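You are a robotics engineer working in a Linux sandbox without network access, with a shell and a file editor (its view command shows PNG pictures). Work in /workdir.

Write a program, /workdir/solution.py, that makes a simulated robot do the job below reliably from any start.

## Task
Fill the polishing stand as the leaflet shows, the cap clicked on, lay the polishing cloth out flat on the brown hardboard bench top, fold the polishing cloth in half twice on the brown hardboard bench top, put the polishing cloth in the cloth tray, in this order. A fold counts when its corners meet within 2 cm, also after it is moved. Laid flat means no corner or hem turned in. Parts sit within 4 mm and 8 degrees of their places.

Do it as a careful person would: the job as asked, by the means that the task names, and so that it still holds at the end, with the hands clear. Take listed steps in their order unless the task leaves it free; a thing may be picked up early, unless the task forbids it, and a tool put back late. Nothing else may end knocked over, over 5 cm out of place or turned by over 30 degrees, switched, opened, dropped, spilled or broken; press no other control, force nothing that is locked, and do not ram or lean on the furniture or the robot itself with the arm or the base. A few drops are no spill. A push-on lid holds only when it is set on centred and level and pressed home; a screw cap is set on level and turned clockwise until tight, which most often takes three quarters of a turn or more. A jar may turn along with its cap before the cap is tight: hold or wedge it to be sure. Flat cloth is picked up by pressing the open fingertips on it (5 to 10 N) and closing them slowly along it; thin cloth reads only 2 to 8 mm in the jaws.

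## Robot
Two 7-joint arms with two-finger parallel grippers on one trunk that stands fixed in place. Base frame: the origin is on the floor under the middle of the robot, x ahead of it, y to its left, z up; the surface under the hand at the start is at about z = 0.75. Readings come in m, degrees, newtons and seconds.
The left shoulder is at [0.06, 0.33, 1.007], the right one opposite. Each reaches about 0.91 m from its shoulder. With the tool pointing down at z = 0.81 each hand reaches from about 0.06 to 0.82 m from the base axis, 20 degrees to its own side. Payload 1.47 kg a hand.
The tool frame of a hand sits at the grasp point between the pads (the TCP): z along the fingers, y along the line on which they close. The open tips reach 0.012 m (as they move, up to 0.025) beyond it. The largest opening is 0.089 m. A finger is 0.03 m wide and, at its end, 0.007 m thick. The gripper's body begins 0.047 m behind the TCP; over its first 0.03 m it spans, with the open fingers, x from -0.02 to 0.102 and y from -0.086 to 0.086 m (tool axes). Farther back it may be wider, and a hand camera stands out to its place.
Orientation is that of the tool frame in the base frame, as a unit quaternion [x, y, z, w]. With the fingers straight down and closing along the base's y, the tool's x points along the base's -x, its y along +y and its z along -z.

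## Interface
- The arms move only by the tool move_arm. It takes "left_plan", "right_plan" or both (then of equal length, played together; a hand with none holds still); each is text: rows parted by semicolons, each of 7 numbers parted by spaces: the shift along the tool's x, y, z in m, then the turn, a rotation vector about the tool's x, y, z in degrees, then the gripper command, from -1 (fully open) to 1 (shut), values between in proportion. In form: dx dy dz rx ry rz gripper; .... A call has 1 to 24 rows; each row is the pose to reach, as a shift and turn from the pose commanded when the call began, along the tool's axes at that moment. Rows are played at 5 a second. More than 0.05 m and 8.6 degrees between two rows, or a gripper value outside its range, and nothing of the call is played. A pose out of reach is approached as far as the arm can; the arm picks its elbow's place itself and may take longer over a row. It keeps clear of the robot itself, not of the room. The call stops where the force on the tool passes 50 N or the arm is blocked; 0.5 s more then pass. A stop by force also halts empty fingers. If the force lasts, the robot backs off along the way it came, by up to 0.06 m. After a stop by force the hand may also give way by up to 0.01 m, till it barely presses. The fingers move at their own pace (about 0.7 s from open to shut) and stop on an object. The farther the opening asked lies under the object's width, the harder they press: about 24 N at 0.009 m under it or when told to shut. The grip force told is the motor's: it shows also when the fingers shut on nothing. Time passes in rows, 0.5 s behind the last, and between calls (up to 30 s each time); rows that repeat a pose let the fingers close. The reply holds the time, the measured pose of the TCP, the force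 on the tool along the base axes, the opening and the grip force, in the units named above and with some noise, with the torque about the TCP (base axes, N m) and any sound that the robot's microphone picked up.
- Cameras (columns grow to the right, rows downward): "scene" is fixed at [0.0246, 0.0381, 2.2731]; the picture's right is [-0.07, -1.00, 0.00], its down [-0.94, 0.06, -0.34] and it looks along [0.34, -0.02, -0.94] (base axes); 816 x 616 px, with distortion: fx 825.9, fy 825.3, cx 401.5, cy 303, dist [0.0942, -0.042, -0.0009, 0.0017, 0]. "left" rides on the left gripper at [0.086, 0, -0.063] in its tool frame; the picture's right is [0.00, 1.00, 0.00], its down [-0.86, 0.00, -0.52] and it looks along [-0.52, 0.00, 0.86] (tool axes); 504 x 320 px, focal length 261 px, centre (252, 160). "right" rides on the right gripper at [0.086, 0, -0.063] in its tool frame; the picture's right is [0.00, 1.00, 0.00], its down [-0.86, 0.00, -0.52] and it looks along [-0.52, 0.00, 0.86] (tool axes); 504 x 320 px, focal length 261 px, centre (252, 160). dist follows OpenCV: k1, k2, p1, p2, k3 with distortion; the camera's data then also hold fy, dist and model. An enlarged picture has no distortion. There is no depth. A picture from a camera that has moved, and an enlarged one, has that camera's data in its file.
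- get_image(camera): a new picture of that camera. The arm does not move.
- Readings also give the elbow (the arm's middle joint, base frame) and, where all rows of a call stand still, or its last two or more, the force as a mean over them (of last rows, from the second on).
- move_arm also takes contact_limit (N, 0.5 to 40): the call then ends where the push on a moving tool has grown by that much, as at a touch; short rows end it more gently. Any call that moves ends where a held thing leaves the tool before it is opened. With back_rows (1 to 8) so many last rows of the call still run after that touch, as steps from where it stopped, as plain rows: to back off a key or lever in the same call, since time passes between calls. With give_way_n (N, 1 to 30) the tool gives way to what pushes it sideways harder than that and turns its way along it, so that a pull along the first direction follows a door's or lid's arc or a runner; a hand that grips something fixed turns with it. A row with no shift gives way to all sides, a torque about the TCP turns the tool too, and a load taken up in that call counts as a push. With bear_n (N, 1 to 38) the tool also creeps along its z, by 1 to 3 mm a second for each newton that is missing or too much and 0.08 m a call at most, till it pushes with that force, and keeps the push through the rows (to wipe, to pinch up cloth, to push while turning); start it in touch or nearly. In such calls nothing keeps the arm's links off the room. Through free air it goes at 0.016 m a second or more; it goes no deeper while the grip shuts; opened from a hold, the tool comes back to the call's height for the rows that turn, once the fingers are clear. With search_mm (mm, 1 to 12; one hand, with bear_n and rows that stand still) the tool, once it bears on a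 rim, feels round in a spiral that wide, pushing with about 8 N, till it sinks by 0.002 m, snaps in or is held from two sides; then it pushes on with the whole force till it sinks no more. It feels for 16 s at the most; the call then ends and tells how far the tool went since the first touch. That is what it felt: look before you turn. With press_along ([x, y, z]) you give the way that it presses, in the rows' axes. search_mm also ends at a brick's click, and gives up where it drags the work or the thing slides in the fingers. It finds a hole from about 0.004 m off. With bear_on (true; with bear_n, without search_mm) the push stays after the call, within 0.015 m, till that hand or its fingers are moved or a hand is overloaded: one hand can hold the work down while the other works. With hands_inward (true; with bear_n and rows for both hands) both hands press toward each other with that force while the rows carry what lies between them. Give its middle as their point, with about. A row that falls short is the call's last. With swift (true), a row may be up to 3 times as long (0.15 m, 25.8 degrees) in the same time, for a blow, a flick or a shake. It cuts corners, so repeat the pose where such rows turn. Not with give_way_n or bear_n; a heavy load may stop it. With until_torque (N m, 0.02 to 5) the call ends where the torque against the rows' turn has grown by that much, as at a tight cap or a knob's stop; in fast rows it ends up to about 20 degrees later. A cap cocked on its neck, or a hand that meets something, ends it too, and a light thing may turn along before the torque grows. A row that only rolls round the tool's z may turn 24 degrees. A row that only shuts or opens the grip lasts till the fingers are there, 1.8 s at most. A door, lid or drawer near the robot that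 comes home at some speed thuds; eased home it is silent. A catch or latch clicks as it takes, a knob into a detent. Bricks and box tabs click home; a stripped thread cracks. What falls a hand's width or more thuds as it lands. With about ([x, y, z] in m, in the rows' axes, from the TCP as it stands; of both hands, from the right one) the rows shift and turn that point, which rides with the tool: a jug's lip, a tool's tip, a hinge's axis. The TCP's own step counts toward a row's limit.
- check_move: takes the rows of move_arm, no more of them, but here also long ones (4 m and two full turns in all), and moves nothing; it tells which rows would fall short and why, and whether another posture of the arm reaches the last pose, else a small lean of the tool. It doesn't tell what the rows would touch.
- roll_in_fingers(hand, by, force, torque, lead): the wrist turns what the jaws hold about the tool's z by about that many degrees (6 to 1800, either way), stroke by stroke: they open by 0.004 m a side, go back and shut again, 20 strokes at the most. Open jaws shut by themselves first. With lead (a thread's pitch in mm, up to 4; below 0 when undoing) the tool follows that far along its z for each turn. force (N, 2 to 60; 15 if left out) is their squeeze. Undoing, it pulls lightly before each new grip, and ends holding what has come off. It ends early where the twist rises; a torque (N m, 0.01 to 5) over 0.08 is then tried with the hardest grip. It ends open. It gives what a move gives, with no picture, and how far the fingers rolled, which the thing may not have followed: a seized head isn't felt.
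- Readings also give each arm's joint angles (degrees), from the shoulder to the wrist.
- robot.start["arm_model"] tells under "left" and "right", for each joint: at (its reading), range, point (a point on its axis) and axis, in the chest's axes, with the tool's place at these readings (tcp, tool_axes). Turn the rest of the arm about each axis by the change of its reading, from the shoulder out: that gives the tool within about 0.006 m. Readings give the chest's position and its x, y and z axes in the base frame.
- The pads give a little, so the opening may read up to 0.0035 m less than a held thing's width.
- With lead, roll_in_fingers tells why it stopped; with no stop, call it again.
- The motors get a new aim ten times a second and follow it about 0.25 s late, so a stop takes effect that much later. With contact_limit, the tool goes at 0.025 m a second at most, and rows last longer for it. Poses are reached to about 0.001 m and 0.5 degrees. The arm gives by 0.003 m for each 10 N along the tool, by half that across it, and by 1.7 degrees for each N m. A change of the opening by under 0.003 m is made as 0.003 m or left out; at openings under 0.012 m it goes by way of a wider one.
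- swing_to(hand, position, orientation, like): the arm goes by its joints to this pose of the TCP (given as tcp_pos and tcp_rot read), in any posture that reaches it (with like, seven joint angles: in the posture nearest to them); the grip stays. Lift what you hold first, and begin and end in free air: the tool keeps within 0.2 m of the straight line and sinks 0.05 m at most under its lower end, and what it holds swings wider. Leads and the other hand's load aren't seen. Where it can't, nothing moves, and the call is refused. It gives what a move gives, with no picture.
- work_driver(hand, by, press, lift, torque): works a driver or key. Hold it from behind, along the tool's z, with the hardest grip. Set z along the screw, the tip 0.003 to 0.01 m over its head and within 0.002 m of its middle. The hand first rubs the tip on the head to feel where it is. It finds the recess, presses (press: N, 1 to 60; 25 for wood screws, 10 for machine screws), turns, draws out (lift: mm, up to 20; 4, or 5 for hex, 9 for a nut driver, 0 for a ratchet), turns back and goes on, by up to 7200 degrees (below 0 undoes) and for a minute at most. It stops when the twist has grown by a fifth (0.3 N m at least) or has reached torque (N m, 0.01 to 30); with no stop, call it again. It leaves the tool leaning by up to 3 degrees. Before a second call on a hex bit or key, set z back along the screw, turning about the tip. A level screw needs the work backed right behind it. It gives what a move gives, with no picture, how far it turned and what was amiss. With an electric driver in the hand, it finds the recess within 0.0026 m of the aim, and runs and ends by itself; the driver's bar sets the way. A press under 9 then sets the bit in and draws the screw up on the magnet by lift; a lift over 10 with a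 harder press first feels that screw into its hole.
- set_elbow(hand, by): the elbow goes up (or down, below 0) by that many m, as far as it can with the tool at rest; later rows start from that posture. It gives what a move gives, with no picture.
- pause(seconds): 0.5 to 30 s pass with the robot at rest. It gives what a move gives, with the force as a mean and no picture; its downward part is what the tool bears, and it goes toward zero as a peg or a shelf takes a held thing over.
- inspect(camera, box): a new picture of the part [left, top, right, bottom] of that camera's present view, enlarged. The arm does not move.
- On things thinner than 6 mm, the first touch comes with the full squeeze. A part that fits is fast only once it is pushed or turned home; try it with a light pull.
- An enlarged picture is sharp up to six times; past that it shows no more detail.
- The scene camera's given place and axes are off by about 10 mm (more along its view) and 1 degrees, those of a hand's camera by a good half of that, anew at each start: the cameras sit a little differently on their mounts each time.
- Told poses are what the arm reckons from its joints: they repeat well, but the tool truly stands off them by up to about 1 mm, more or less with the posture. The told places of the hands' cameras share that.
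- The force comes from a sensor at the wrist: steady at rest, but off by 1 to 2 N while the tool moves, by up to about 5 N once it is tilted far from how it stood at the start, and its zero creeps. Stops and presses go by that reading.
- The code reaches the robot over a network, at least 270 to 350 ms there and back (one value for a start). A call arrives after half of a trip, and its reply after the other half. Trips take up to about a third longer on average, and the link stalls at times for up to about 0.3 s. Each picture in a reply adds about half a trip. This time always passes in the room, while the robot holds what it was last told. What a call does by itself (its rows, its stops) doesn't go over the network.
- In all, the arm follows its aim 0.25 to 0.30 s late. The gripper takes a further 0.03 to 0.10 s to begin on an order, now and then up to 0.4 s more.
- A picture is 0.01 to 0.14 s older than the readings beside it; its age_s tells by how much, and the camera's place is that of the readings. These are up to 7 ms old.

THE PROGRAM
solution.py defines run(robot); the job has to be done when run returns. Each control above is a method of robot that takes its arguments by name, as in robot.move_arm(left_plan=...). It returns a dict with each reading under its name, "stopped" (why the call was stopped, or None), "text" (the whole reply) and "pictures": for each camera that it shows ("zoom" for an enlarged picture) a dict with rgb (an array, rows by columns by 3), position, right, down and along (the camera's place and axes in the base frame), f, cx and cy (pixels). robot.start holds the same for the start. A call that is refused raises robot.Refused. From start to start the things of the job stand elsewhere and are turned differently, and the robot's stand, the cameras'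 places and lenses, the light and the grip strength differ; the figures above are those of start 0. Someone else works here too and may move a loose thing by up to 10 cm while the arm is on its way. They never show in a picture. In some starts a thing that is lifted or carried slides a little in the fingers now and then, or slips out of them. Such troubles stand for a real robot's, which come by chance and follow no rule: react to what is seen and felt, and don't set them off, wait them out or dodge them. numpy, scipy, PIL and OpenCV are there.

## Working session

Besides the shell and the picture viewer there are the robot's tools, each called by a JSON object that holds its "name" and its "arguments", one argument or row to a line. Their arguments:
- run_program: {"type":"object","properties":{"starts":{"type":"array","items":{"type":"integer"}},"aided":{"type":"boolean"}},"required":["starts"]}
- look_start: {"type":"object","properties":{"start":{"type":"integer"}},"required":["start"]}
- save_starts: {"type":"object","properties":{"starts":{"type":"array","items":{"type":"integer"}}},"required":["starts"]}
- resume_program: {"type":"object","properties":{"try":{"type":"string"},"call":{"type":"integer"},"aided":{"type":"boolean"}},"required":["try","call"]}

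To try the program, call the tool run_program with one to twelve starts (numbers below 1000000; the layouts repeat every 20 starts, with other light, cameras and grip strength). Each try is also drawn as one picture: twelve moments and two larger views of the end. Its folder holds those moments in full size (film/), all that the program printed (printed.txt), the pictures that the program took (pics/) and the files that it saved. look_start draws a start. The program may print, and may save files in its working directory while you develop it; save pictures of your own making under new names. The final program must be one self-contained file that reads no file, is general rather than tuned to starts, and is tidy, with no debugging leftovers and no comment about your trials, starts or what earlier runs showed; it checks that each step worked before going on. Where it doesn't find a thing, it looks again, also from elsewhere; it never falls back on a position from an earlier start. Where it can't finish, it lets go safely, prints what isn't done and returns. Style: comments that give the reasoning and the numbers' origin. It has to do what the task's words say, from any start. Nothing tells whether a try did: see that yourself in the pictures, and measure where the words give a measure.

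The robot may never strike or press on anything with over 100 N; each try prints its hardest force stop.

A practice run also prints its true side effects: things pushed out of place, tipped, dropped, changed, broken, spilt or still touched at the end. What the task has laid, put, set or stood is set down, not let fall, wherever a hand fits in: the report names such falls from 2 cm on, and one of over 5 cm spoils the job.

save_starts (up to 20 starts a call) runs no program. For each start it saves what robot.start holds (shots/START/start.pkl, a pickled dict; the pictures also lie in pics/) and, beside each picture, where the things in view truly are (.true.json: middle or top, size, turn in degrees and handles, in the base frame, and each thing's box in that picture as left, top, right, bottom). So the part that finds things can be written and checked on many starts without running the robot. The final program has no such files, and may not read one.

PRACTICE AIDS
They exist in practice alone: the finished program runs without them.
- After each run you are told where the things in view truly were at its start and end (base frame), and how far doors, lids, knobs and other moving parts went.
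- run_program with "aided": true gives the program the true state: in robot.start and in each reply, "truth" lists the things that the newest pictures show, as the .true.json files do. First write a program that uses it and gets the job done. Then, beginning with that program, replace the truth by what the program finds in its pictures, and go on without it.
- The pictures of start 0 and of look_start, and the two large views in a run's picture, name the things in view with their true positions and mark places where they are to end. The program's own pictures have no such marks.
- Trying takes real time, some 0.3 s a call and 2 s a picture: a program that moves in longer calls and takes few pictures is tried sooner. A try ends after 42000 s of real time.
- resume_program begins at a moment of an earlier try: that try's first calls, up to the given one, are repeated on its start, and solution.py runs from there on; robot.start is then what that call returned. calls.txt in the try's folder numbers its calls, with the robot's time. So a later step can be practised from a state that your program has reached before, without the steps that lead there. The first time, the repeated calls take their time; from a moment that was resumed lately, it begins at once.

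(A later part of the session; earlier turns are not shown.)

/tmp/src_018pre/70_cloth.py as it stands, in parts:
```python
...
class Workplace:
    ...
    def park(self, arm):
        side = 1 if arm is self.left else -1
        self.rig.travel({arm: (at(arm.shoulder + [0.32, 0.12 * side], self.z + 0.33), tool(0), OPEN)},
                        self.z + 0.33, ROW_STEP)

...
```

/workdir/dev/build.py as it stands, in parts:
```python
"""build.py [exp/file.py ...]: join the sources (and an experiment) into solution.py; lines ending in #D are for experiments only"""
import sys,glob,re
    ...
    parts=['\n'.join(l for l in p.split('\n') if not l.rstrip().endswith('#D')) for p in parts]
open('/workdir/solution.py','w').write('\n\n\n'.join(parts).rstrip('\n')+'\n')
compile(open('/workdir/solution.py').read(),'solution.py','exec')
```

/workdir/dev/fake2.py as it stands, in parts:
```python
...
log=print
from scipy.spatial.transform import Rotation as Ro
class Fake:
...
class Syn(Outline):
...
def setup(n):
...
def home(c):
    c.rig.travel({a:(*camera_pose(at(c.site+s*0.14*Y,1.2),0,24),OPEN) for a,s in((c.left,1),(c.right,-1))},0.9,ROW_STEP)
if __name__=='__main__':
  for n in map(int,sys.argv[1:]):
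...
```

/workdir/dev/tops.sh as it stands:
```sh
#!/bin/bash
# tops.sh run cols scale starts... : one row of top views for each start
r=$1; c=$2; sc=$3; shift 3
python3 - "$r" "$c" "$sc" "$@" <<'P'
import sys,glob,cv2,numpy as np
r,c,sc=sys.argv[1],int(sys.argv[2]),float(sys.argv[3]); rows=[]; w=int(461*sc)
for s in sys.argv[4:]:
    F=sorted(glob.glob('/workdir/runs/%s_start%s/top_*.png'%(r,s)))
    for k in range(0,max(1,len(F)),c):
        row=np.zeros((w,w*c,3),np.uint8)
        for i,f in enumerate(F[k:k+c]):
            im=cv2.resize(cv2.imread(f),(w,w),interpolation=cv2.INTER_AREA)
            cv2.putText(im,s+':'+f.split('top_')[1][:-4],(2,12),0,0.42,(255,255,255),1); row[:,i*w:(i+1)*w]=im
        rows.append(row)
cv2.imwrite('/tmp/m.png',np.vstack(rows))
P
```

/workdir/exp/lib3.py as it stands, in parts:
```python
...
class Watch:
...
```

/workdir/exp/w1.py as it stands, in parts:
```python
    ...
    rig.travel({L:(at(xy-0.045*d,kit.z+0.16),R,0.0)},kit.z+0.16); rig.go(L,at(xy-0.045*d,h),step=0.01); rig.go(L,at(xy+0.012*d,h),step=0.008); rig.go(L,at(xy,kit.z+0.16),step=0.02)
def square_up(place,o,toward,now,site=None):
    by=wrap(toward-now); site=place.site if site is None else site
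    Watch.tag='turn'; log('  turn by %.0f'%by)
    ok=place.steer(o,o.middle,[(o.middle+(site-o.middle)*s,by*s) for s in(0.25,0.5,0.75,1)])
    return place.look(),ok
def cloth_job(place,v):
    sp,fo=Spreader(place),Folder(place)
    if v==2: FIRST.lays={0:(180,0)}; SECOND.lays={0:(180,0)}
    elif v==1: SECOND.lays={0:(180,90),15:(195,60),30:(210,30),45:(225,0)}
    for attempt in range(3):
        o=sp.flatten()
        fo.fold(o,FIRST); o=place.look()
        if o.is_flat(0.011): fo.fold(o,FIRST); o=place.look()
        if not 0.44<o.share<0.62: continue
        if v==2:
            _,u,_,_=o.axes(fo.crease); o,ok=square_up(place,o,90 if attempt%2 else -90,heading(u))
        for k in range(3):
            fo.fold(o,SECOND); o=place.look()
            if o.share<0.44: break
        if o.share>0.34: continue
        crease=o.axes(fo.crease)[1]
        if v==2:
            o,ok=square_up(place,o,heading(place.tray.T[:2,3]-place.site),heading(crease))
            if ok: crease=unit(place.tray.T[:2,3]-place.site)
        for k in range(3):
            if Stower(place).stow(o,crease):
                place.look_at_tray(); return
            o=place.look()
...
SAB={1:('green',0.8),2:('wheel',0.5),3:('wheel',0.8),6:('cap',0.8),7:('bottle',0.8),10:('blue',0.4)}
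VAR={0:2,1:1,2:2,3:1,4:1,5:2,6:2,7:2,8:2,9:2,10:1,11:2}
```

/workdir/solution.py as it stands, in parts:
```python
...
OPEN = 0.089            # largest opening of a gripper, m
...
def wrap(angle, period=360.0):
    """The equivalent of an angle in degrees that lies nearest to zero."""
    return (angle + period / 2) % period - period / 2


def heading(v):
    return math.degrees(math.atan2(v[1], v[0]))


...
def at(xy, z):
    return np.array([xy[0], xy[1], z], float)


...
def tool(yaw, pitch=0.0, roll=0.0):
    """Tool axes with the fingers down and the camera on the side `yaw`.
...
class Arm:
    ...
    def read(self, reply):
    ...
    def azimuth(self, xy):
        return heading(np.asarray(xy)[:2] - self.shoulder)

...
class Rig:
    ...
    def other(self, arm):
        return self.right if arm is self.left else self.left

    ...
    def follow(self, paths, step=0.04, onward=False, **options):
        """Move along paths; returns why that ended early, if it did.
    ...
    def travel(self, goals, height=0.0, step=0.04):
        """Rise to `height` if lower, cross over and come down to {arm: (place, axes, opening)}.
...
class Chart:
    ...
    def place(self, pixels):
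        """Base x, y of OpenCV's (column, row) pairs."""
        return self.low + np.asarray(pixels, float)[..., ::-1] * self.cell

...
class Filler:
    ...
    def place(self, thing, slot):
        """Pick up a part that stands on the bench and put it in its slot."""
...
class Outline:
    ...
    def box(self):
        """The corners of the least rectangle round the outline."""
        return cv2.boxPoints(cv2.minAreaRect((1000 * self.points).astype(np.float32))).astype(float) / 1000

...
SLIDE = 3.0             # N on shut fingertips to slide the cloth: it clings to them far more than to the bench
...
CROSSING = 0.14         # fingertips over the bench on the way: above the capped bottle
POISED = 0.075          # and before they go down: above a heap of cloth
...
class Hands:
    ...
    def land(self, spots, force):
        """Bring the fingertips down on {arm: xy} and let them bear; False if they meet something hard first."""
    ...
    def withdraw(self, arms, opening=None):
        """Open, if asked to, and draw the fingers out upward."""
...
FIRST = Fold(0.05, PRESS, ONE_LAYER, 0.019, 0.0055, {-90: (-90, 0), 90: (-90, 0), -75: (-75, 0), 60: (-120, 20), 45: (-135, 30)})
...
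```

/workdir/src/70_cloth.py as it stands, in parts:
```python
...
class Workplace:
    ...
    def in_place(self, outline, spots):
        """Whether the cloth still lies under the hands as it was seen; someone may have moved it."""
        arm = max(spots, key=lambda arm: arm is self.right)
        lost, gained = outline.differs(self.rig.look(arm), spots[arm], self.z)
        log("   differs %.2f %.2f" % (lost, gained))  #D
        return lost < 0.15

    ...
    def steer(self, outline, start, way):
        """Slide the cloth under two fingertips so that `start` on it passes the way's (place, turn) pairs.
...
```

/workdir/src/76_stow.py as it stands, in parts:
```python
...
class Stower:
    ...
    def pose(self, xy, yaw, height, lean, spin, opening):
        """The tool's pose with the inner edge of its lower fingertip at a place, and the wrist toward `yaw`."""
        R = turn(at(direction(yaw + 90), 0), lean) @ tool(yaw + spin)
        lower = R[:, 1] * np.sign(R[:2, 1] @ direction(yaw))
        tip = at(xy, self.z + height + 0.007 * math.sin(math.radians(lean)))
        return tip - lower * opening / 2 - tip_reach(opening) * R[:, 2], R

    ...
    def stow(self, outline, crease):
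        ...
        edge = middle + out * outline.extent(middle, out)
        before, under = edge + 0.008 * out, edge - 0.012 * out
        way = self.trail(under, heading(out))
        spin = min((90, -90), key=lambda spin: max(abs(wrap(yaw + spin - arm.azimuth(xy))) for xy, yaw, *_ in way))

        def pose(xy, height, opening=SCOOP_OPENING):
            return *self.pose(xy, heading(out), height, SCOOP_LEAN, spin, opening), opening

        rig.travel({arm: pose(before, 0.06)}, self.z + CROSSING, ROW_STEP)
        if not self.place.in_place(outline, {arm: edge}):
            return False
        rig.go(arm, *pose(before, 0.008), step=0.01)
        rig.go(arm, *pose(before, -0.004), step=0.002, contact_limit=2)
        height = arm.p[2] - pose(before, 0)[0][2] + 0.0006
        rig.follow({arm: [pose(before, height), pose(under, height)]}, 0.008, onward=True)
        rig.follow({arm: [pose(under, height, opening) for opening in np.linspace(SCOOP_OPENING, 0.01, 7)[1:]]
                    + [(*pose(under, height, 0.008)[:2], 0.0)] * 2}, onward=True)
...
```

```bash
cd /workdir && python3 - <<'P'
def sub(f,a,b):
    s=open(f).read(); assert s.count(a)==1,(f,a); open(f,'w').write(s.replace(a,b))
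sub('src/76_stow.py','''        rig.travel({arm: pose(before, 0.06)}''','''        rig.park(self.place.left)
        rig.travel({arm: pose(before, 0.06)}''')
open('src/70_cloth.py','a').write('''
    def swivel(self, outline, by):
        """Turn the folded cloth under one hand's open fingertips, and slide it to the site."""
        rig, hands, start = self.rig, self.hands, outline.middle
        arm = min(rig.arms, key=lambda arm: np.linalg.norm(self.site - arm.shoulder))
        short = min(outline.box[1] - outline.box[0], outline.box[2] - outline.box[1], key=np.linalg.norm)
        easy = arm.azimuth(start) - by / 2
        yaw = easy + wrap(heading(short) - easy, 180)
        rig.park(rig.other(arm))
        rig.travel({arm: (at(start, self.z + POISED), tool(yaw), OPEN)}, self.z + CROSSING)
        if self.in_place(outline, {arm: start}) and hands.land({arm: start}, 2 * SLIDE):
            stop = rig.follow({arm: [(at(self.site, arm.p[2]), tool(yaw + by), None)]}, 0.008, onward=True, bear_n=2 * SLIDE)
            log("   swivelled", arm.name, stop, arm.force)  #D
        hands.withdraw([arm])
''')
sub('exp/w1.py','''def square_up(place,o,toward,now,site=None):
    by=wrap(toward-now); site=place.site if site is None else site
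    Watch.tag='turn'; log('  turn by %.0f'%by)
    ok=place.steer(o,o.middle,[(o.middle+(site-o.middle)*s,by*s) for s in(0.25,0.5,0.75,1)])
    return place.look(),ok''','''def square_up(place,o,toward,now,two=False):
    by=wrap(toward-now); site=place.site
    Watch.tag='turn2' if two else 'turn1'; log('  turn by %.0f'%by,two)
    if not(two and place.steer(o,o.middle,[(o.middle+(site-o.middle)*s,by*s) for s in(0.25,0.5,0.75,1)])): place.swivel(o,by)
    return place.look(),True''')
s=open('exp/w1.py').read()
s=s.replace("if v==2: FIRST","if v>=2: FIRST").replace("        if v==2:\n","        if v>=2:\n").replace("square_up(place,o,90 if attempt%2 else -90,heading(u))","square_up(place,o,-90,heading(u),v==3)")
s=s.replace("VAR={0:2,1:1,2:2,3:1,4:1,5:2,6:2,7:2,8:2,9:2,10:1,11:2}","VAR={0:2,1:1,2:3,3:1,4:1,5:2,6:3,7:2,8:2,9:3,10:1,11:2}")
open('exp/w1.py','w').write(s)
P
python3 dev/build.py exp/lib3.py exp/lib4.py exp/w1.py; cat > /tmp/smoke3.py <<'P'
import sys,os,pickle,numpy as np,time
os.chdir('/tmp'); n=int(sys.argv[1])
src=open('/workdir/solution.py').read(); exec(compile(src,'solution.py','exec'))
f2=open('/workdir/dev/fake2.py').read(); exec(f2[f2.index('from scipy.spatial.transform import Rotation as Ro'):f2.index("if __name__")])
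log=print
c=setup(n); v=VAR[n]; S=[(0.156,0.156,2),(0.078,0.156,1),(0.156,0.078,1),(0.078,0.078,0),(0.078,0.078,-10)] if v>1 else [(0.156,0.156,2),(0.156,0.078,1),(0.078,0.078,0)]
def look(*a): home(c); return Syn(c.site,*S.pop(0))
c.look=look; c.look_at_tray=lambda:print('tray look')
cloth_job(c,v); print(S)
P
for n in 8 6 1; do python3 /tmp/smoke3.py $n 2>&1 | grep -v "^tray \[\|^site\|landed\|pinch\|taut\|lifted" | cut -c1-150; done
```

```text
  fold angle 2 to 0 start 0.230 [92.0171 92.0171] [0. 0.] [0.5256 0.3676] [0.5353 0.0928]
   laid None 0.005 0.005
  turn by 89 False
   swivelled left None [0. 0. 0.]
  fold angle 1 to 0 start 0.230 [ 90.7362 -89.2638] [-3. -3.] [0.5313 0.2863] [0.5327 0.1739]
   laid None 0.005 0.005
  turn by 78 False
   swivelled left None [0. 0. 0.]
  scoop h -3.4 w 5.0
  trailed None 0.005
tray look
[]
  fold angle 2 to 0 start 0.230 [92.0171 92.0171] [0. 0.] [0.5256 0.3676] [0.5353 0.0928]
   laid None 0.005 0.005
  turn by 89 True
  steer by 89 angle -30 half 0.09 [-30. -30.] [ 0.0006 -0.035 ]
   slid None [0. 0. 0.] [0. 0. 0.]
  fold angle 1 to 0 start 0.230 [ 90.7362 -89.2638] [-3. -3.] [0.5313 0.2863] [0.5327 0.1739]
   laid None 0.005 0.005
  turn by 107 False
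   swivelled left None [0. 0. 0.]
  scoop h -3.4 w 5.0
  trailed None 0.005
tray look
[]
  fold angle 92 to 90 start 0.230 [2.028 2.028] [12. 18.] [0.3574 0.0306] [0.6322 0.0404]
   laid None 0.005 0.005
  fold angle 1 to 15 start 0.230 [ 90.7362 -89.2638] [-3. -3.] [0.5013 0.0863] [ 0.5027 -0.0261]
   laid None 0.005 0.005
  scoop h -3.4 w 5.0
  trailed None 0.005
tray look
[]
```

{"name": "run_program", "arguments": {
  "starts": [0,1,2,3,4,5,6,7,8,9,10,11],
  "aided": true
}}

```text
start 0: the program ran to its end; ended at 968 s after 426 calls; force stops 0; side effects: none; picture: runs/018_start0/film.png
truly, at the start (base frame, m): compound bar middle [0.443, 0.532, 0.78], turned 78.0 degrees; compound bar middle [0.61, 0.577, 0.78], turned 37.0 degrees; compound bar middle [0.295, 0.249, 0.78], turned -43.0 degrees; compound bar middle [0.41, 0.584, 0.78], turned -8.0 degrees; felt wheel middle [0.456, 0.146, 0.76], turned 99.0 degrees; felt wheel middle [0.425, 0.282, 0.76], turned 175.0 degrees; felt wheel middle [0.496, 0.576, 0.76], turned 18.0 degrees; felt wheel middle [0.351, 0.187, 0.76], turned -30.0 degrees; alloy polish middle [0.394, 0.403, 0.795], turned 81.0 degrees; polish cap middle [0.323, 0.332, 0.758], turned -37.0 degrees; polishing cloth middle [0.49, 0.036, 0.77], its own corners [[0.58, 0.094, 0.751], [0.581, -0.023, 0.751], [0.522, -0.059, 0.751], [0.341, 0.056, 0.751]], 32% lying open; brown hardboard bench top top [0.65, 0.01, 0.75], turned -90.0 degrees; polish tray top [0.58, -0.373, 0.754], turned -126.0 degrees; polishing stand middle [0.585, 0.345, 0.769], turned -90.0 degrees; cloth tray middle [0.58, -0.373, 0.765], turned -126.0 degrees
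truly, at the end (base frame, m): compound bar middle [0.618, 0.431, 0.788], turned 90.0 degrees; compound bar middle [0.617, 0.389, 0.788], turned 0.0 degrees; compound bar middle [0.617, 0.347, 0.788], turned 90.0 degrees; compound bar middle [0.617, 0.305, 0.788], turned -90.0 degrees; felt wheel middle [0.551, 0.314, 0.768], turned -152.0 degrees; felt wheel middle [0.551, 0.368, 0.768], turned 179.0 degrees; felt wheel middle [0.55, 0.423, 0.768], turned 0.0 degrees; felt wheel middle [0.551, 0.262, 0.768], turned -106.0 degrees; alloy polish middle [0.615, 0.256, 0.803], turned 136.0 degrees; polish cap middle [0.615, 0.256, 0.844], turned -19.0 degrees; polishing cloth middle [0.593, -0.352, 0.761], its own corners [[0.528, -0.256, 0.766], [0.536, -0.245, 0.763], [0.72, -0.295, 0.767], [0.674, -0.309, 0.798]], 36% lying open; brown hardboard bench top top [0.65, 0.01, 0.75], turned -90.0 degrees; polish tray top [0.58, -0.373, 0.754], turned -126.0 degrees; cloth tray middle [0.58, -0.373, 0.765], turned -126.0 degrees; polishing stand middle [0.585, 0.342, 0.769], turned -90.0 degrees

start 1: the program ran to its end; ended at 1401 s after 606 calls; force stops 0; side effects: none; picture: runs/018_start1/film.png
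truly, at the start (base frame, m): compound bar middle [0.376, 0.166, 0.78], turned -146.0 degrees; compound bar middle [0.352, 0.261, 0.78], turned -15.0 degrees; compound bar middle [0.415, 0.364, 0.78], turned 7.0 degrees; compound bar middle [0.334, 0.339, 0.78], turned -82.0 degrees; felt wheel middle [0.334, 0.4, 0.76], turned 29.0 degrees; felt wheel middle [0.576, 0.568, 0.76], turned -122.0 degrees; felt wheel middle [0.481, 0.323, 0.76], turned -30.0 degrees; felt wheel middle [0.473, 0.439, 0.76], turned 69.0 degrees; alloy polish middle [0.477, 0.153, 0.795], turned 115.0 degrees; polish cap middle [0.325, 0.131, 0.758], turned 166.0 degrees; polishing cloth middle [0.536, 0.006, 0.769], its own corners [[0.611, 0.093, 0.751], [0.608, -0.05, 0.751], [0.563, -0.114, 0.751], [0.379, 0.035, 0.751]], 36% lying open; brown hardboard bench top top [0.65, 0.01, 0.75], turned -90.0 degrees; polish tray top [0.428, -0.293, 0.754], turned -99.0 degrees; polishing stand middle [0.585, 0.345, 0.769], turned -90.0 degrees; cloth tray middle [0.428, -0.293, 0.765], turned -99.0 degrees; leaflet middle [0.845, 0.301, 0.883], turned -96.0 degrees
truly, at the end (base frame, m): compound bar middle [0.622, 0.435, 0.788], turned -92.0 degrees; compound bar middle [0.621, 0.393, 0.788], turned 88.0 degrees; compound bar middle [0.619, 0.351, 0.788], turned 177.0 degrees; compound bar middle [0.617, 0.309, 0.788], turned 178.0 degrees; felt wheel middle [0.552, 0.319, 0.768], turned 55.0 degrees; felt wheel middle [0.557, 0.428, 0.768], turned -145.0 degrees; felt wheel middle [0.554, 0.373, 0.768], turned -25.0 degrees; felt wheel middle [0.55, 0.265, 0.768], turned 104.0 degrees; alloy polish middle [0.615, 0.259, 0.803], turned 87.0 degrees; polish cap middle [0.615, 0.259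, 0.844], turned 133.0 degrees; polishing cloth middle [0.405, 0.007, 0.768], its own corners [[0.54, -0.031, 0.751], [0.348, 0.06, 0.751], [0.377, 0.079, 0.803], [0.451, -0.013, 0.751]], 25% lying open; brown hardboard bench top top [0.65, 0.01, 0.75], turned -90.0 degrees; polish tray top [0.428, -0.293, 0.754], turned -99.0 degrees; cloth tray middle [0.428, -0.293, 0.765], turned -99.0 degrees; polishing stand middle [0.587, 0.345, 0.769], turned -92.0 degrees

start 2: the program ran to its end; ended at 1420 s after 603 calls; force stops 0; side effects: none; picture: runs/018_start2/film.png
truly, at the start (base frame, m): compound bar middle [0.384, 0.306, 0.78], turned 156.0 degrees; compound bar middle [0.293, 0.133, 0.78], turned -13.0 degrees; compound bar middle [0.417, 0.435, 0.78], turned -173.0 degrees; compound bar middle [0.439, 0.339, 0.78], turned 47.0 degrees; felt wheel middle [0.284, 0.351, 0.76], turned 2.0 degrees; felt wheel middle [0.262, 0.441, 0.76], turned 70.0 degrees; felt wheel middle [0.357, 0.238, 0.76], turned 174.0 degrees; felt wheel middle [0.421, 0.231, 0.76], turned 72.0 degrees; alloy polish middle [0.274, 0.597, 0.795], turned 76.0 degrees; polish cap middle [0.362, 0.391, 0.758], turned -22.0 degrees; polishing cloth middle [0.411, 0.026, 0.769], its own corners [[0.511, 0.065, 0.751], [0.498, -0.041, 0.751], [0.397, -0.094, 0.751], [0.267, 0.09, 0.751]], 34% lying open; brown hardboard bench top top [0.6, 0.06, 0.75], turned -90.0 degrees; polish tray top [0.493, -0.309, 0.754], turned -114.0 degrees; cloth tray middle [0.493, -0.309, 0.765], turned -114.0 degrees; polishing stand middle [0.535, 0.395, 0.769], turned -90.0 degrees; leaflet middle [0.741, 0.331, 0.883], turned -96.0 degrees
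truly, at the end (base frame, m): compound bar middle [0.572, 0.489, 0.788], turned 178.0 degrees; compound bar middle [0.571, 0.446, 0.788], turned 179.0 degrees; compound bar middle [0.57, 0.404, 0.788], turned -92.0 degrees; compound bar middle [0.569, 0.363, 0.788], turned 179.0 degrees; felt wheel middle [0.505, 0.482, 0.768], turned 10.0 degrees; felt wheel middle [0.5, 0.319, 0.768], turned 88.0 degrees; felt wheel middle [0.505, 0.428, 0.768], turned -173.0 degrees; felt wheel middle [0.503, 0.374, 0.768], turned 127.0 degrees; alloy polish middle [0.565, 0.313, 0.803], turned -35.0 degrees; polish cap middle [0.565, 0.313, 0.844], turned -35.0 degrees; polishing cloth middle [0.333, 0.083, 0.761], its own corners [[0.476, 0.123, 0.751], [0.384, 0.03, 0.756], [0.311, -0.077, 0.751], [0.403, 0.098, 0.752]], 36% lying open; brown hardboard bench top top [0.6, 0.06, 0.75], turned -90.0 degrees; polishing stand middle [0.538, 0.399, 0.769], turned -92.0 degrees; cloth tray middle [0.493, -0.309, 0.765], turned -114.0 degrees; leaflet middle [0.741, 0.331, 0.883], turned -96.0 degrees

start 3: the program ran to its end; ended at 1563 s after 643 calls; force stops 0; side effects: none; picture: runs/018_start3/film.png
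truly, at the start (base frame, m): compound bar middle [0.377, 0.318, 0.78], turned 40.0 degrees; compound bar middle [0.371, 0.194, 0.78], turned -43.0 degrees; compound bar middle [0.505, 0.621, 0.78], turned 14.0 degrees; compound bar middle [0.426, 0.42, 0.78], turned 31.0 degrees; felt wheel middle [0.303, 0.637, 0.76], turned 72.0 degrees; felt wheel middle [0.313, 0.381, 0.76], turned 169.0 degrees; felt wheel middle [0.434, 0.57, 0.76], turned 46.0 degrees; felt wheel middle [0.439, 0.23, 0.76], turned 81.0 degrees; alloy polish middle [0.341, 0.562, 0.795], turned -25.0 degrees; polish cap middle [0.402, 0.478, 0.758], turned -77.0 degrees; polishing cloth middle [0.417, 0.137, 0.771], its own corners [[0.5, 0.193, 0.751], [0.469, 0.068, 0.751], [0.414, 0.043, 0.751], [0.296, 0.131, 0.764]], 25% lying open; brown hardboard bench top top [0.6, 0.11, 0.75], turned -90.0 degrees; polish tray top [0.542, -0.213, 0.754], turned -96.0 degrees; polishing stand middle [0.535, 0.445, 0.769], turned -90.0 degrees; cloth tray middle [0.542, -0.213, 0.765], turned -96.0 degrees; leaflet middle [0.741, 0.493, 0.883], turned -94.0 degrees
truly, at the end (base frame, m): compound bar middle [0.567, 0.534, 0.788], turned -3.0 degrees; compound bar middle [0.565, 0.492, 0.788], turned 88.0 degrees; compound bar middle [0.564, 0.451, 0.788], turned 88.0 degrees; compound bar middle [0.562, 0.408, 0.788], turned 88.0 degrees; felt wheel middle [0.303, 0.637, 0.76], turned 72.0 degrees; felt wheel middle [0.498, 0.474, 0.768], turned 167.0 degrees; felt wheel middle [0.5, 0.527, 0.768], turned 81.0 degrees; felt wheel middle [0.224, 0.251, 0.76], turned -60.0 degrees; alloy polish middle [0.341, 0.562, 0.795], turned -25.0 degrees; polish cap middle [0.402, 0.478, 0.758], turned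 -77.0 degrees; polishing cloth middle [0.543, -0.206, 0.76], its own corners [[0.485, -0.127, 0.755], [0.464, -0.155, 0.757], [0.47, -0.117, 0.755], [0.511, -0.102, 0.755]], 30% lying open; brown hardboard bench top top [0.6, 0.11, 0.75], turned -90.0 degrees; polish tray top [0.542, -0.213, 0.754], turned -96.0 degrees; polishing stand middle [0.531, 0.445, 0.769], turned -92.0 degrees; cloth tray middle [0.542, -0.213, 0.765], turned -96.0 degrees; leaflet middle [0.741, 0.493, 0.883], turned -94.0 degrees

start 4: the program ran to its end; ended at 1890 s after 806 calls; force stops 0; side effects: none; picture: runs/018_start4/film.png
truly, at the start (base frame, m): compound bar middle [0.535, 0.431, 0.78], turned 11.0 degrees; compound bar middle [0.511, 0.178, 0.78], turned 107.0 degrees; compound bar middle [0.482, 0.462, 0.78], turned 161.0 degrees; compound bar middle [0.547, 0.593, 0.78], turned 132.0 degrees; felt wheel middle [0.382, 0.402, 0.76], turned -179.0 degrees; felt wheel middle [0.622, 0.232, 0.76], turned 112.0 degrees; felt wheel middle [0.452, 0.255, 0.76], turned -80.0 degrees; felt wheel middle [0.378, 0.173, 0.76], turned 38.0 degrees; alloy polish middle [0.353, 0.624, 0.795], turned -27.0 degrees; polish cap middle [0.43, 0.508, 0.758], turned 141.0 degrees; polishing cloth middle [0.555, 0.031, 0.765], its own corners [[0.668, 0.053, 0.751], [0.664, -0.047, 0.751], [0.544, -0.092, 0.756], [0.413, 0.08, 0.751]], 38% lying open; brown hardboard bench top top [0.7, 0.06, 0.75], turned -90.0 degrees; polish tray top [0.619, -0.285, 0.754], turned -111.0 degrees; cloth tray middle [0.619, -0.285, 0.765], turned -111.0 degrees
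truly, at the end (base frame, m): compound bar middle [0.667, 0.482, 0.788], turned 0.0 degrees; compound bar middle [0.666, 0.442, 0.788], turned -90.0 degrees; compound bar middle [0.666, 0.398, 0.788], turned -90.0 degrees; compound bar middle [0.666, 0.356, 0.788], turned 180.0 degrees; felt wheel middle [0.6, 0.366, 0.768], turned -144.0 degrees; felt wheel middle [0.6, 0.313, 0.768], turned 76.0 degrees; felt wheel middle [0.599, 0.42, 0.768], turned -67.0 degrees; felt wheel middle [0.6, 0.474, 0.768], turned 60.0 degrees; alloy polish middle [0.378, 0.579, 0.795], turned 18.0 degrees; polish cap middle [0.43, 0.508, 0.758], turned 141.0 degrees; polishing cloth middle [0.611, -0.282, 0.759], its own corners [[0.564, -0.188, 0.759], [0.539, -0.208, 0.769], [0.542, -0.206, 0.755], [0.569, -0.189, 0.755]], 28% lying open; brown hardboard bench top top [0.7, 0.06, 0.75], turned -90.0 degrees; polish tray top [0.619, -0.285, 0.754], turned -111.0 degrees; polishing stand middle [0.634, 0.393, 0.769], turned -90.0 degrees; cloth tray middle [0.619, -0.285, 0.765], turned -111.0 degrees

start 5: the program ran to its end; ended at 1953 s after 819 calls; force stops 0; side effects: none; picture: runs/018_start5/film.png
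truly, at the start (base frame, m): compound bar middle [0.476, 0.136, 0.78], turned -154.0 degrees; compound bar middle [0.464, 0.548, 0.78], turned 51.0 degrees; compound bar middle [0.582, 0.198, 0.78], turned 176.0 degrees; compound bar middle [0.34, 0.375, 0.78], turned 147.0 degrees; felt wheel middle [0.39, 0.219, 0.76], turned 108.0 degrees; felt wheel middle [0.314, 0.454, 0.76], turned 84.0 degrees; felt wheel middle [0.457, 0.311, 0.76], turned 75.0 degrees; felt wheel middle [0.385, 0.154, 0.76], turned -176.0 degrees; alloy polish middle [0.416, 0.419, 0.795], turned 104.0 degrees; polish cap middle [0.488, 0.396, 0.758], turned 169.0 degrees; polishing cloth middle [0.559, -0.01, 0.77], its own corners [[0.633, 0.065, 0.751], [0.632, -0.064, 0.751], [0.575, -0.136, 0.769], [0.405, 0.049, 0.751]], 38% lying open; polish tray top [0.486, -0.284, 0.754], turned -73.0 degrees; polishing stand middle [0.585, 0.345, 0.769], turned -90.0 degrees; cloth tray middle [0.486, -0.284, 0.765], turned -73.0 degrees
truly, at the end (base frame, m): compound bar middle [0.619, 0.436, 0.788], turned 179.0 degrees; compound bar middle [0.619, 0.394, 0.788], turned 89.0 degrees; compound bar middle [0.619, 0.353, 0.788], turned -90.0 degrees; compound bar middle [0.618, 0.31, 0.788], turned 90.0 degrees; felt wheel middle [0.553, 0.373, 0.768], turned 134.0 degrees; felt wheel middle [0.552, 0.265, 0.768], turned 98.0 degrees; felt wheel middle [0.551, 0.321, 0.768], turned 140.0 degrees; felt wheel middle [0.553, 0.427, 0.768], turned 153.0 degrees; alloy polish middle [0.615, 0.261, 0.803], turned 31.0 degrees; polish cap middle [0.578, 0.295, 0.766], turned -147.0 degrees; polishing cloth middle [0.499, -0.27, 0.761], its own corners [[0.417, -0.229, 0.761], [0.494, -0.175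, 0.77], [0.514, -0.147, 0.788], [0.406, -0.203, 0.755]], 31% lying open; brown hardboard bench top top [0.65, 0.01, 0.75], turned -90.0 degrees; polish tray top [0.486, -0.284, 0.754], turned -73.0 degrees; cloth tray middle [0.486, -0.284, 0.765], turned -73.0 degrees; polishing stand middle [0.586, 0.347, 0.769], turned -90.0 degrees

start 6: the program ran to its end; ended at 1845 s after 724 calls; force stops 0; side effects: none; picture: runs/018_start6/film.png
truly, at the start (base frame, m): compound bar middle [0.348, 0.623, 0.78], turned -122.0 degrees; compound bar middle [0.427, 0.589, 0.78], turned 112.0 degrees; compound bar middle [0.408, 0.483, 0.78], turned 10.0 degrees; compound bar middle [0.413, 0.437, 0.78], turned 6.0 degrees; felt wheel middle [0.525, 0.611, 0.76], turned -13.0 degrees; felt wheel middle [0.499, 0.686, 0.76], turned 5.0 degrees; felt wheel middle [0.485, 0.492, 0.76], turned -177.0 degrees; felt wheel middle [0.451, 0.374, 0.76], turned -154.0 degrees; alloy polish middle [0.36, 0.356, 0.795], turned 46.0 degrees; polish cap middle [0.656, 0.755, 0.758], turned 175.0 degrees; polishing cloth middle [0.516, 0.191, 0.768], its own corners [[0.612, 0.216, 0.756], [0.615, 0.12, 0.751], [0.533, 0.084, 0.751], [0.367, 0.232, 0.751]], 34% lying open; brown hardboard bench top top [0.7, 0.21, 0.75], turned -90.0 degrees; polish tray top [0.621, -0.076, 0.754], turned -86.0 degrees; cloth tray middle [0.621, -0.076, 0.765], turned -86.0 degrees; polishing stand middle [0.635, 0.545, 0.769], turned -90.0 degrees
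truly, at the end (base frame, m): compound bar middle [0.667, 0.637, 0.788], turned -180.0 degrees; compound bar middle [0.667, 0.595, 0.788], turned -180.0 degrees; compound bar middle [0.668, 0.552, 0.788], turned 0.0 degrees; compound bar middle [0.667, 0.511, 0.788], turned 90.0 degrees; felt wheel middle [0.601, 0.466, 0.768], turned -78.0 degrees; felt wheel middle [0.601, 0.52, 0.768], turned 9.0 degrees; felt wheel middle [0.6, 0.573, 0.768], turned 156.0 degrees; felt wheel middle [0.601, 0.627, 0.768], turned -125.0 degrees; alloy polish middle [0.665, 0.461, 0.803], turned 94.0 degrees; polish cap middle [0.667, 0.507, 0.826], turned 129.0 degrees; polishing cloth middle [0.395, 0.236, 0.763], its own corners [[0.414, 0.085, 0.765], [0.487, 0.292, 0.758], [0.444, 0.414, 0.752], [0.458, 0.234, 0.753]], 28% lying open; brown hardboard bench top top [0.7, 0.21, 0.75], turned -90.0 degrees; polish tray top [0.621, -0.076, 0.754], turned -86.0 degrees; polishing stand middle [0.635, 0.546, 0.769], turned -90.0 degrees

start 7: the program ran to its end; ended at 1886 s after 745 calls; force stops 1, the hardest at 72 N; side effects: none; picture: runs/018_start7/film.png
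truly, at the start (base frame, m): compound bar middle [0.485, 0.385, 0.78], turned -56.0 degrees; compound bar middle [0.446, 0.717, 0.78], turned -19.0 degrees; compound bar middle [0.314, 0.28, 0.78], turned 150.0 degrees; compound bar middle [0.436, 0.546, 0.78], turned -9.0 degrees; felt wheel middle [0.314, 0.473, 0.76], turned 2.0 degrees; felt wheel middle [0.307, 0.703, 0.76], turned -1.0 degrees; felt wheel middle [0.537, 0.319, 0.76], turned -156.0 degrees; alloy polish middle [0.368, 0.538, 0.795], turned -138.0 degrees; polish cap middle [0.404, 0.625, 0.758], turned 141.0 degrees; polishing cloth middle [0.467, 0.185, 0.768], its own corners [[0.57, 0.223, 0.757], [0.56, 0.111, 0.751], [0.467, 0.08, 0.751], [0.322, 0.223, 0.751]], 32% lying open; brown hardboard bench top top [0.6, 0.21, 0.75], turned -90.0 degrees; polish tray top [0.414, -0.181, 0.754], turned -70.0 degrees; polishing stand middle [0.535, 0.545, 0.769], turned -90.0 degrees; leaflet middle [0.735, 0.508, 0.883], turned -89.0 degrees; cloth tray middle [0.414, -0.181, 0.765], turned -70.0 degrees
truly, at the end (base frame, m): compound bar middle [0.565, 0.632, 0.788], turned -90.0 degrees; compound bar middle [0.565, 0.59, 0.788], turned 1.0 degrees; compound bar middle [0.566, 0.549, 0.788], turned -90.0 degrees; compound bar middle [0.565, 0.508, 0.788], turned 90.0 degrees; felt wheel middle [0.499, 0.461, 0.768], turned -179.0 degrees; felt wheel middle [0.498, 0.516, 0.768], turned -2.0 degrees; felt wheel middle [0.498, 0.624, 0.768], turned -21.0 degrees; felt wheel middle [0.499, 0.569, 0.768], turned 167.0 degrees; alloy polish middle [0.529, 0.521, 0.791], turned -178.0 degrees; polish cap middle [0.404, 0.625, 0.758], turned 141.0 degrees; polishing cloth middle [0.42, 0.304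, 0.758], its own corners [[0.337, 0.28, 0.755], [0.589, 0.335, 0.751], [0.382, 0.286, 0.751], [0.213, 0.309, 0.751]], 56% lying open; brown hardboard bench top top [0.6, 0.21, 0.75], turned -90.0 degrees; polish tray top [0.414, -0.181, 0.754], turned -70.0 degrees; polishing stand middle [0.533, 0.543, 0.769], turned -90.0 degrees; cloth tray middle [0.414, -0.181, 0.765], turned -70.0 degrees; leaflet middle [0.735, 0.508, 0.883], turned -89.0 degrees

start 8: the program ran to its end; ended at 1614 s after 683 calls; force stops 0; side effects: polish cloth on the floor; picture: runs/018_start8/film.png
truly, at the start (base frame, m): compound bar middle [0.407, 0.577, 0.78], turned -81.0 degrees; compound bar middle [0.487, 0.552, 0.78], turned 59.0 degrees; compound bar middle [0.435, 0.62, 0.78], turned 92.0 degrees; compound bar middle [0.397, 0.401, 0.78], turned -20.0 degrees; felt wheel middle [0.393, 0.299, 0.76], turned -91.0 degrees; felt wheel middle [0.611, 0.309, 0.76], turned 108.0 degrees; felt wheel middle [0.53, 0.635, 0.76], turned -146.0 degrees; felt wheel middle [0.496, 0.415, 0.76], turned 5.0 degrees; alloy polish middle [0.521, 0.774, 0.795], turned 166.0 degrees; polish cap middle [0.497, 0.486, 0.758], turned -84.0 degrees; polishing cloth middle [0.531, 0.24, 0.773], its own corners [[0.626, 0.276, 0.751], [0.586, 0.175, 0.751], [0.517, 0.133, 0.751], [0.406, 0.276, 0.751]], 29% lying open; brown hardboard bench top top [0.7, 0.21, 0.75], turned -90.0 degrees; polish tray top [0.46, -0.071, 0.754], turned -92.0 degrees; cloth tray middle [0.46, -0.071, 0.765], turned -92.0 degrees; polishing stand middle [0.635, 0.545, 0.769], turned -90.0 degrees
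truly, at the end (base frame, m): compound bar middle [0.668, 0.634, 0.788], turned -90.0 degrees; compound bar middle [0.667, 0.592, 0.788], turned 90.0 degrees; compound bar middle [0.668, 0.549, 0.788], turned -180.0 degrees; compound bar middle [0.667, 0.508, 0.788], turned 90.0 degrees; felt wheel middle [0.602, 0.572, 0.768], turned -11.0 degrees; felt wheel middle [0.601, 0.463, 0.768], turned 131.0 degrees; felt wheel middle [0.602, 0.517, 0.768], turned -139.0 degrees; felt wheel middle [0.602, 0.626, 0.768], turned 18.0 degrees; alloy polish middle [0.666, 0.459, 0.803], turned -168.0 degrees; polish cap middle [0.666, 0.459, 0.844], turned -86.0 degrees; polishing cloth middle [0.262, 0.112, 0.014], its own corners [[0.128, 0.23, 0.028], [0.323, 0.063, 0.013], [0.226, -0.058, 0.001], [0.241, 0.064, 0.004]], 33% lying open; brown hardboard bench top top [0.7, 0.21, 0.75], turned -90.0 degrees; polish tray top [0.46, -0.071, 0.754], turned -92.0 degrees; polishing stand middle [0.635, 0.544, 0.769], turned -90.0 degrees

start 9: the program ran to its end; ended at 1504 s after 630 calls; force stops 0; side effects: none; picture: runs/018_start9/film.png
truly, at the start (base frame, m): compound bar middle [0.46, 0.356, 0.78], turned -104.0 degrees; compound bar middle [0.46, 0.477, 0.78], turned -99.0 degrees; compound bar middle [0.506, 0.641, 0.78], turned -2.0 degrees; compound bar middle [0.496, 0.572, 0.78], turned -88.0 degrees; felt wheel middle [0.31, 0.32, 0.76], turned 52.0 degrees; felt wheel middle [0.36, 0.219, 0.76], turned 109.0 degrees; felt wheel middle [0.413, 0.553, 0.76], turned 13.0 degrees; felt wheel middle [0.418, 0.653, 0.76], turned 35.0 degrees; alloy polish middle [0.36, 0.406, 0.795], turned -174.0 degrees; polish cap middle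 [0.621, 0.308, 0.758], turned -57.0 degrees; polishing cloth middle [0.459, 0.151, 0.768], its own corners [[0.523, 0.228, 0.751], [0.534, 0.099, 0.751], [0.503, 0.04, 0.756], [0.3, 0.167, 0.751]], 38% lying open; brown hardboard bench top top [0.65, 0.16, 0.75], turned -90.0 degrees; polish tray top [0.474, -0.081, 0.754], turned -88.0 degrees; polishing stand middle [0.585, 0.495, 0.769], turned -90.0 degrees; cloth tray middle [0.474, -0.081, 0.765], turned -88.0 degrees; leaflet middle [0.824, 0.452, 0.883], turned -100.0 degrees
truly, at the end (base frame, m): compound bar middle [0.621, 0.576, 0.788], turned -92.0 degrees; compound bar middle [0.619, 0.533, 0.788], turned -2.0 degrees; compound bar middle [0.617, 0.492, 0.788], turned 88.0 degrees; compound bar middle [0.616, 0.45, 0.788], turned -2.0 degrees; felt wheel middle [0.551, 0.514, 0.768], turned 43.0 degrees; felt wheel middle [0.55, 0.46, 0.768], turned -15.0 degrees; felt wheel middle [0.547, 0.407, 0.768], turned 25.0 degrees; felt wheel middle [0.554, 0.569, 0.768], turned 31.0 degrees; alloy polish middle [0.612, 0.4, 0.803], turned -118.0 degrees; polish cap middle [0.612, 0.4, 0.844], turned 17.0 degrees; polishing cloth middle [0.452, 0.208, 0.752], its own corners [[0.298, 0.046, 0.751], [0.61, 0.065, 0.757], [0.569, 0.371, 0.751], [0.299, 0.354, 0.756]], 96% lying open; brown hardboard bench top top [0.65, 0.16, 0.75], turned -90.0 degrees; polishing stand middle [0.585, 0.486, 0.769], turned -92.0 degrees

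start 10: the program ran to its end; ended at 1321 s after 577 calls; force stops 0; side effects: none; picture: runs/018_start10/film.png
truly, at the start (base frame, m): compound bar middle [0.548, 0.547, 0.78], turned -116.0 degrees; compound bar middle [0.422, 0.277, 0.78], turned -166.0 degrees; compound bar middle [0.479, 0.435, 0.78], turned 55.0 degrees; compound bar middle [0.529, 0.224, 0.78], turned -168.0 degrees; felt wheel middle [0.456, 0.081, 0.76], turned 175.0 degrees; felt wheel middle [0.431, 0.192, 0.76], turned -12.0 degrees; felt wheel middle [0.398, 0.38, 0.76], turned 90.0 degrees; felt wheel middle [0.486, 0.367, 0.76], turned -25.0 degrees; alloy polish middle [0.533, 0.119, 0.795], turned 154.0 degrees; polish cap middle [0.496, 0.583, 0.758], turned -37.0 degrees; polishing cloth middle [0.53, -0.023, 0.768], its own corners [[0.604, 0.062, 0.751], [0.607, -0.072, 0.751], [0.571, -0.126, 0.751], [0.371, -0.007, 0.751]], 36% lying open; brown hardboard bench top top [0.7, 0.01, 0.75], turned -90.0 degrees; polish tray top [0.639, -0.374, 0.754], turned -101.0 degrees; polishing stand middle [0.635, 0.345, 0.769], turned -90.0 degrees; cloth tray middle [0.639, -0.374, 0.765], turned -101.0 degrees
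truly, at the end (base frame, m): compound bar middle [0.673, 0.433, 0.788], turned 176.0 degrees; compound bar middle [0.669, 0.39, 0.788], turned -94.0 degrees; compound bar middle [0.667, 0.347, 0.788], turned 86.0 degrees; compound bar middle [0.664, 0.307, 0.788], turned 86.0 degrees; felt wheel middle [0.598, 0.319, 0.768], turned -124.0 degrees; felt wheel middle [0.606, 0.428, 0.768], turned -11.0 degrees; felt wheel middle [0.602, 0.373, 0.768], turned 79.0 degrees; felt wheel middle [0.595, 0.267, 0.768], turned 59.0 degrees; alloy polish middle [0.658, 0.256, 0.803], turned 157.0 degrees; polish cap middle [0.658, 0.256, 0.844], turned -66.0 degrees; polishing cloth middle [0.655, -0.367, 0.76], its own corners [[0.581, -0.287, 0.755], [0.636, -0.26, 0.765], [0.634, -0.26, 0.769], [0.581, -0.326, 0.782]], 29% lying open; brown hardboard bench top top [0.7, 0.01, 0.75], turned -90.0 degrees; polish tray top [0.639, -0.374, 0.754], turned -101.0 degrees; cloth tray middle [0.639, -0.374, 0.765], turned -101.0 degrees; polishing stand middle [0.634, 0.344, 0.769], turned -94.0 degrees

start 11: the program ran to its end; ended at 1565 s after 668 calls; force stops 0; side effects: none; picture: runs/018_start11/film.png
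truly, at the start (base frame, m): compound bar middle [0.473, 0.491, 0.78], turned -85.0 degrees; compound bar middle [0.423, 0.314, 0.78], turned -127.0 degrees; compound bar middle [0.491, 0.552, 0.78], turned 77.0 degrees; compound bar middle [0.547, 0.11, 0.78], turned 89.0 degrees; felt wheel middle [0.472, 0.388, 0.76], turned 21.0 degrees; felt wheel middle [0.398, 0.23, 0.76], turned 30.0 degrees; felt wheel middle [0.501, 0.322, 0.76], turned 135.0 degrees; felt wheel middle [0.42, 0.446, 0.76], turned 78.0 degrees; alloy polish middle [0.496, 0.256, 0.795], turned -126.0 degrees; polish cap middle [0.558, 0.498, 0.758], turned -88.0 degrees; polishing cloth middle [0.62, -0.005, 0.769], its own corners [[0.706, 0.045, 0.751], [0.702, -0.069, 0.751], [0.629, -0.136, 0.757], [0.482, -0.007, 0.751]], 30% lying open; polish tray top [0.563, -0.327, 0.754], turned -82.0 degrees; cloth tray middle [0.563, -0.327, 0.765], turned -82.0 degrees; polishing stand middle [0.635, 0.345, 0.769], turned -90.0 degrees
truly, at the end (base frame, m): compound bar middle [0.674, 0.435, 0.788], turned -94.0 degrees; compound bar middle [0.671, 0.391, 0.788], turned -94.0 degrees; compound bar middle [0.667, 0.35, 0.788], turned 176.0 degrees; compound bar middle [0.665, 0.309, 0.788], turned 86.0 degrees; felt wheel middle [0.598, 0.322, 0.768], turned 52.0 degrees; felt wheel middle [0.607, 0.431, 0.768], turned 79.0 degrees; felt wheel middle [0.603, 0.376, 0.768], turned 77.0 degrees; felt wheel middle [0.595, 0.268, 0.768], turned 102.0 degrees; alloy polish middle [0.659, 0.259, 0.803], turned 177.0 degrees; polish cap middle [0.659, 0.259, 0.844], turned -20.0 degrees; polishing cloth middle [0.529, 0.016, 0.759], its own corners [[0.411, 0.011, 0.756], [0.411, -0.008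, 0.751], [0.583, 0.124, 0.751], [0.529, 0.114, 0.753]], 32% lying open; brown hardboard bench top top [0.7, 0.01, 0.75], turned -90.0 degrees; cloth tray middle [0.563, -0.327, 0.765], turned -82.0 degrees; polishing stand middle [0.635, 0.347, 0.769], turned -94.0 degrees
```

```bash
cd /workdir && for n in 0 1 2 3 4 5 6 7 8 9 10 11; do echo "== $n: $(grep -c LOOK runs/018_start$n/log.txt) looks; $(grep 'FILLED\|^Trouble\|^Late\|Error\|^end' runs/018_start$n/log.txt | tr '\n' ';')"; done; bash dev/tops.sh 018 12 0.3 0 1 2 3
```

```text
== 0: 10 looks; FILLED t=509 r=26;end 967.5 cpu 66 real 63;
== 1: 22 looks; FILLED t=531 r=28;end 1401.3 cpu 101 real 133;
== 2: 29 looks; FILLED t=471 r=25;end 1419.7 cpu 67 real 132;
== 3: 11 looks;     Filler(kit).fill(); log('FILLED t=%.0f r=%.0f'%(rig.reply['clock'],(time.time()-T0)/60));end 1563.0 cpu 253 real 98;
== 4: 27 looks;     Filler(kit).fill(); log('FILLED t=%.0f r=%.0f'%(rig.reply['clock'],(time.time()-T0)/60));end 1890.1 cpu 177 real 130;
== 5: 14 looks;     Filler(kit).fill(); log('FILLED t=%.0f r=%.0f'%(rig.reply['clock'],(time.time()-T0)/60));end 1952.8 cpu 223 real 100;
== 6: 15 looks;     Filler(kit).fill(); log('FILLED t=%.0f r=%.0f'%(rig.reply['clock'],(time.time()-T0)/60));end 1844.7 cpu 275 real 135;
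== 7: 17 looks;     Filler(kit).fill(); log('FILLED t=%.0f r=%.0f'%(rig.reply['clock'],(time.time()-T0)/60));end 1886.2 cpu 313 real 132;
== 8: 41 looks; FILLED t=412 r=22;end 1613.4 cpu 115 real 133;
== 9: 32 looks; FILLED t=510 r=30;end 1504.2 cpu 107 real 131;
== 10: 17 looks; FILLED t=598 r=32;end 1320.8 cpu 98 real 106;
== 11: 39 looks; FILLED t=415 r=24;end 1564.8 cpu 73 real 134;
```

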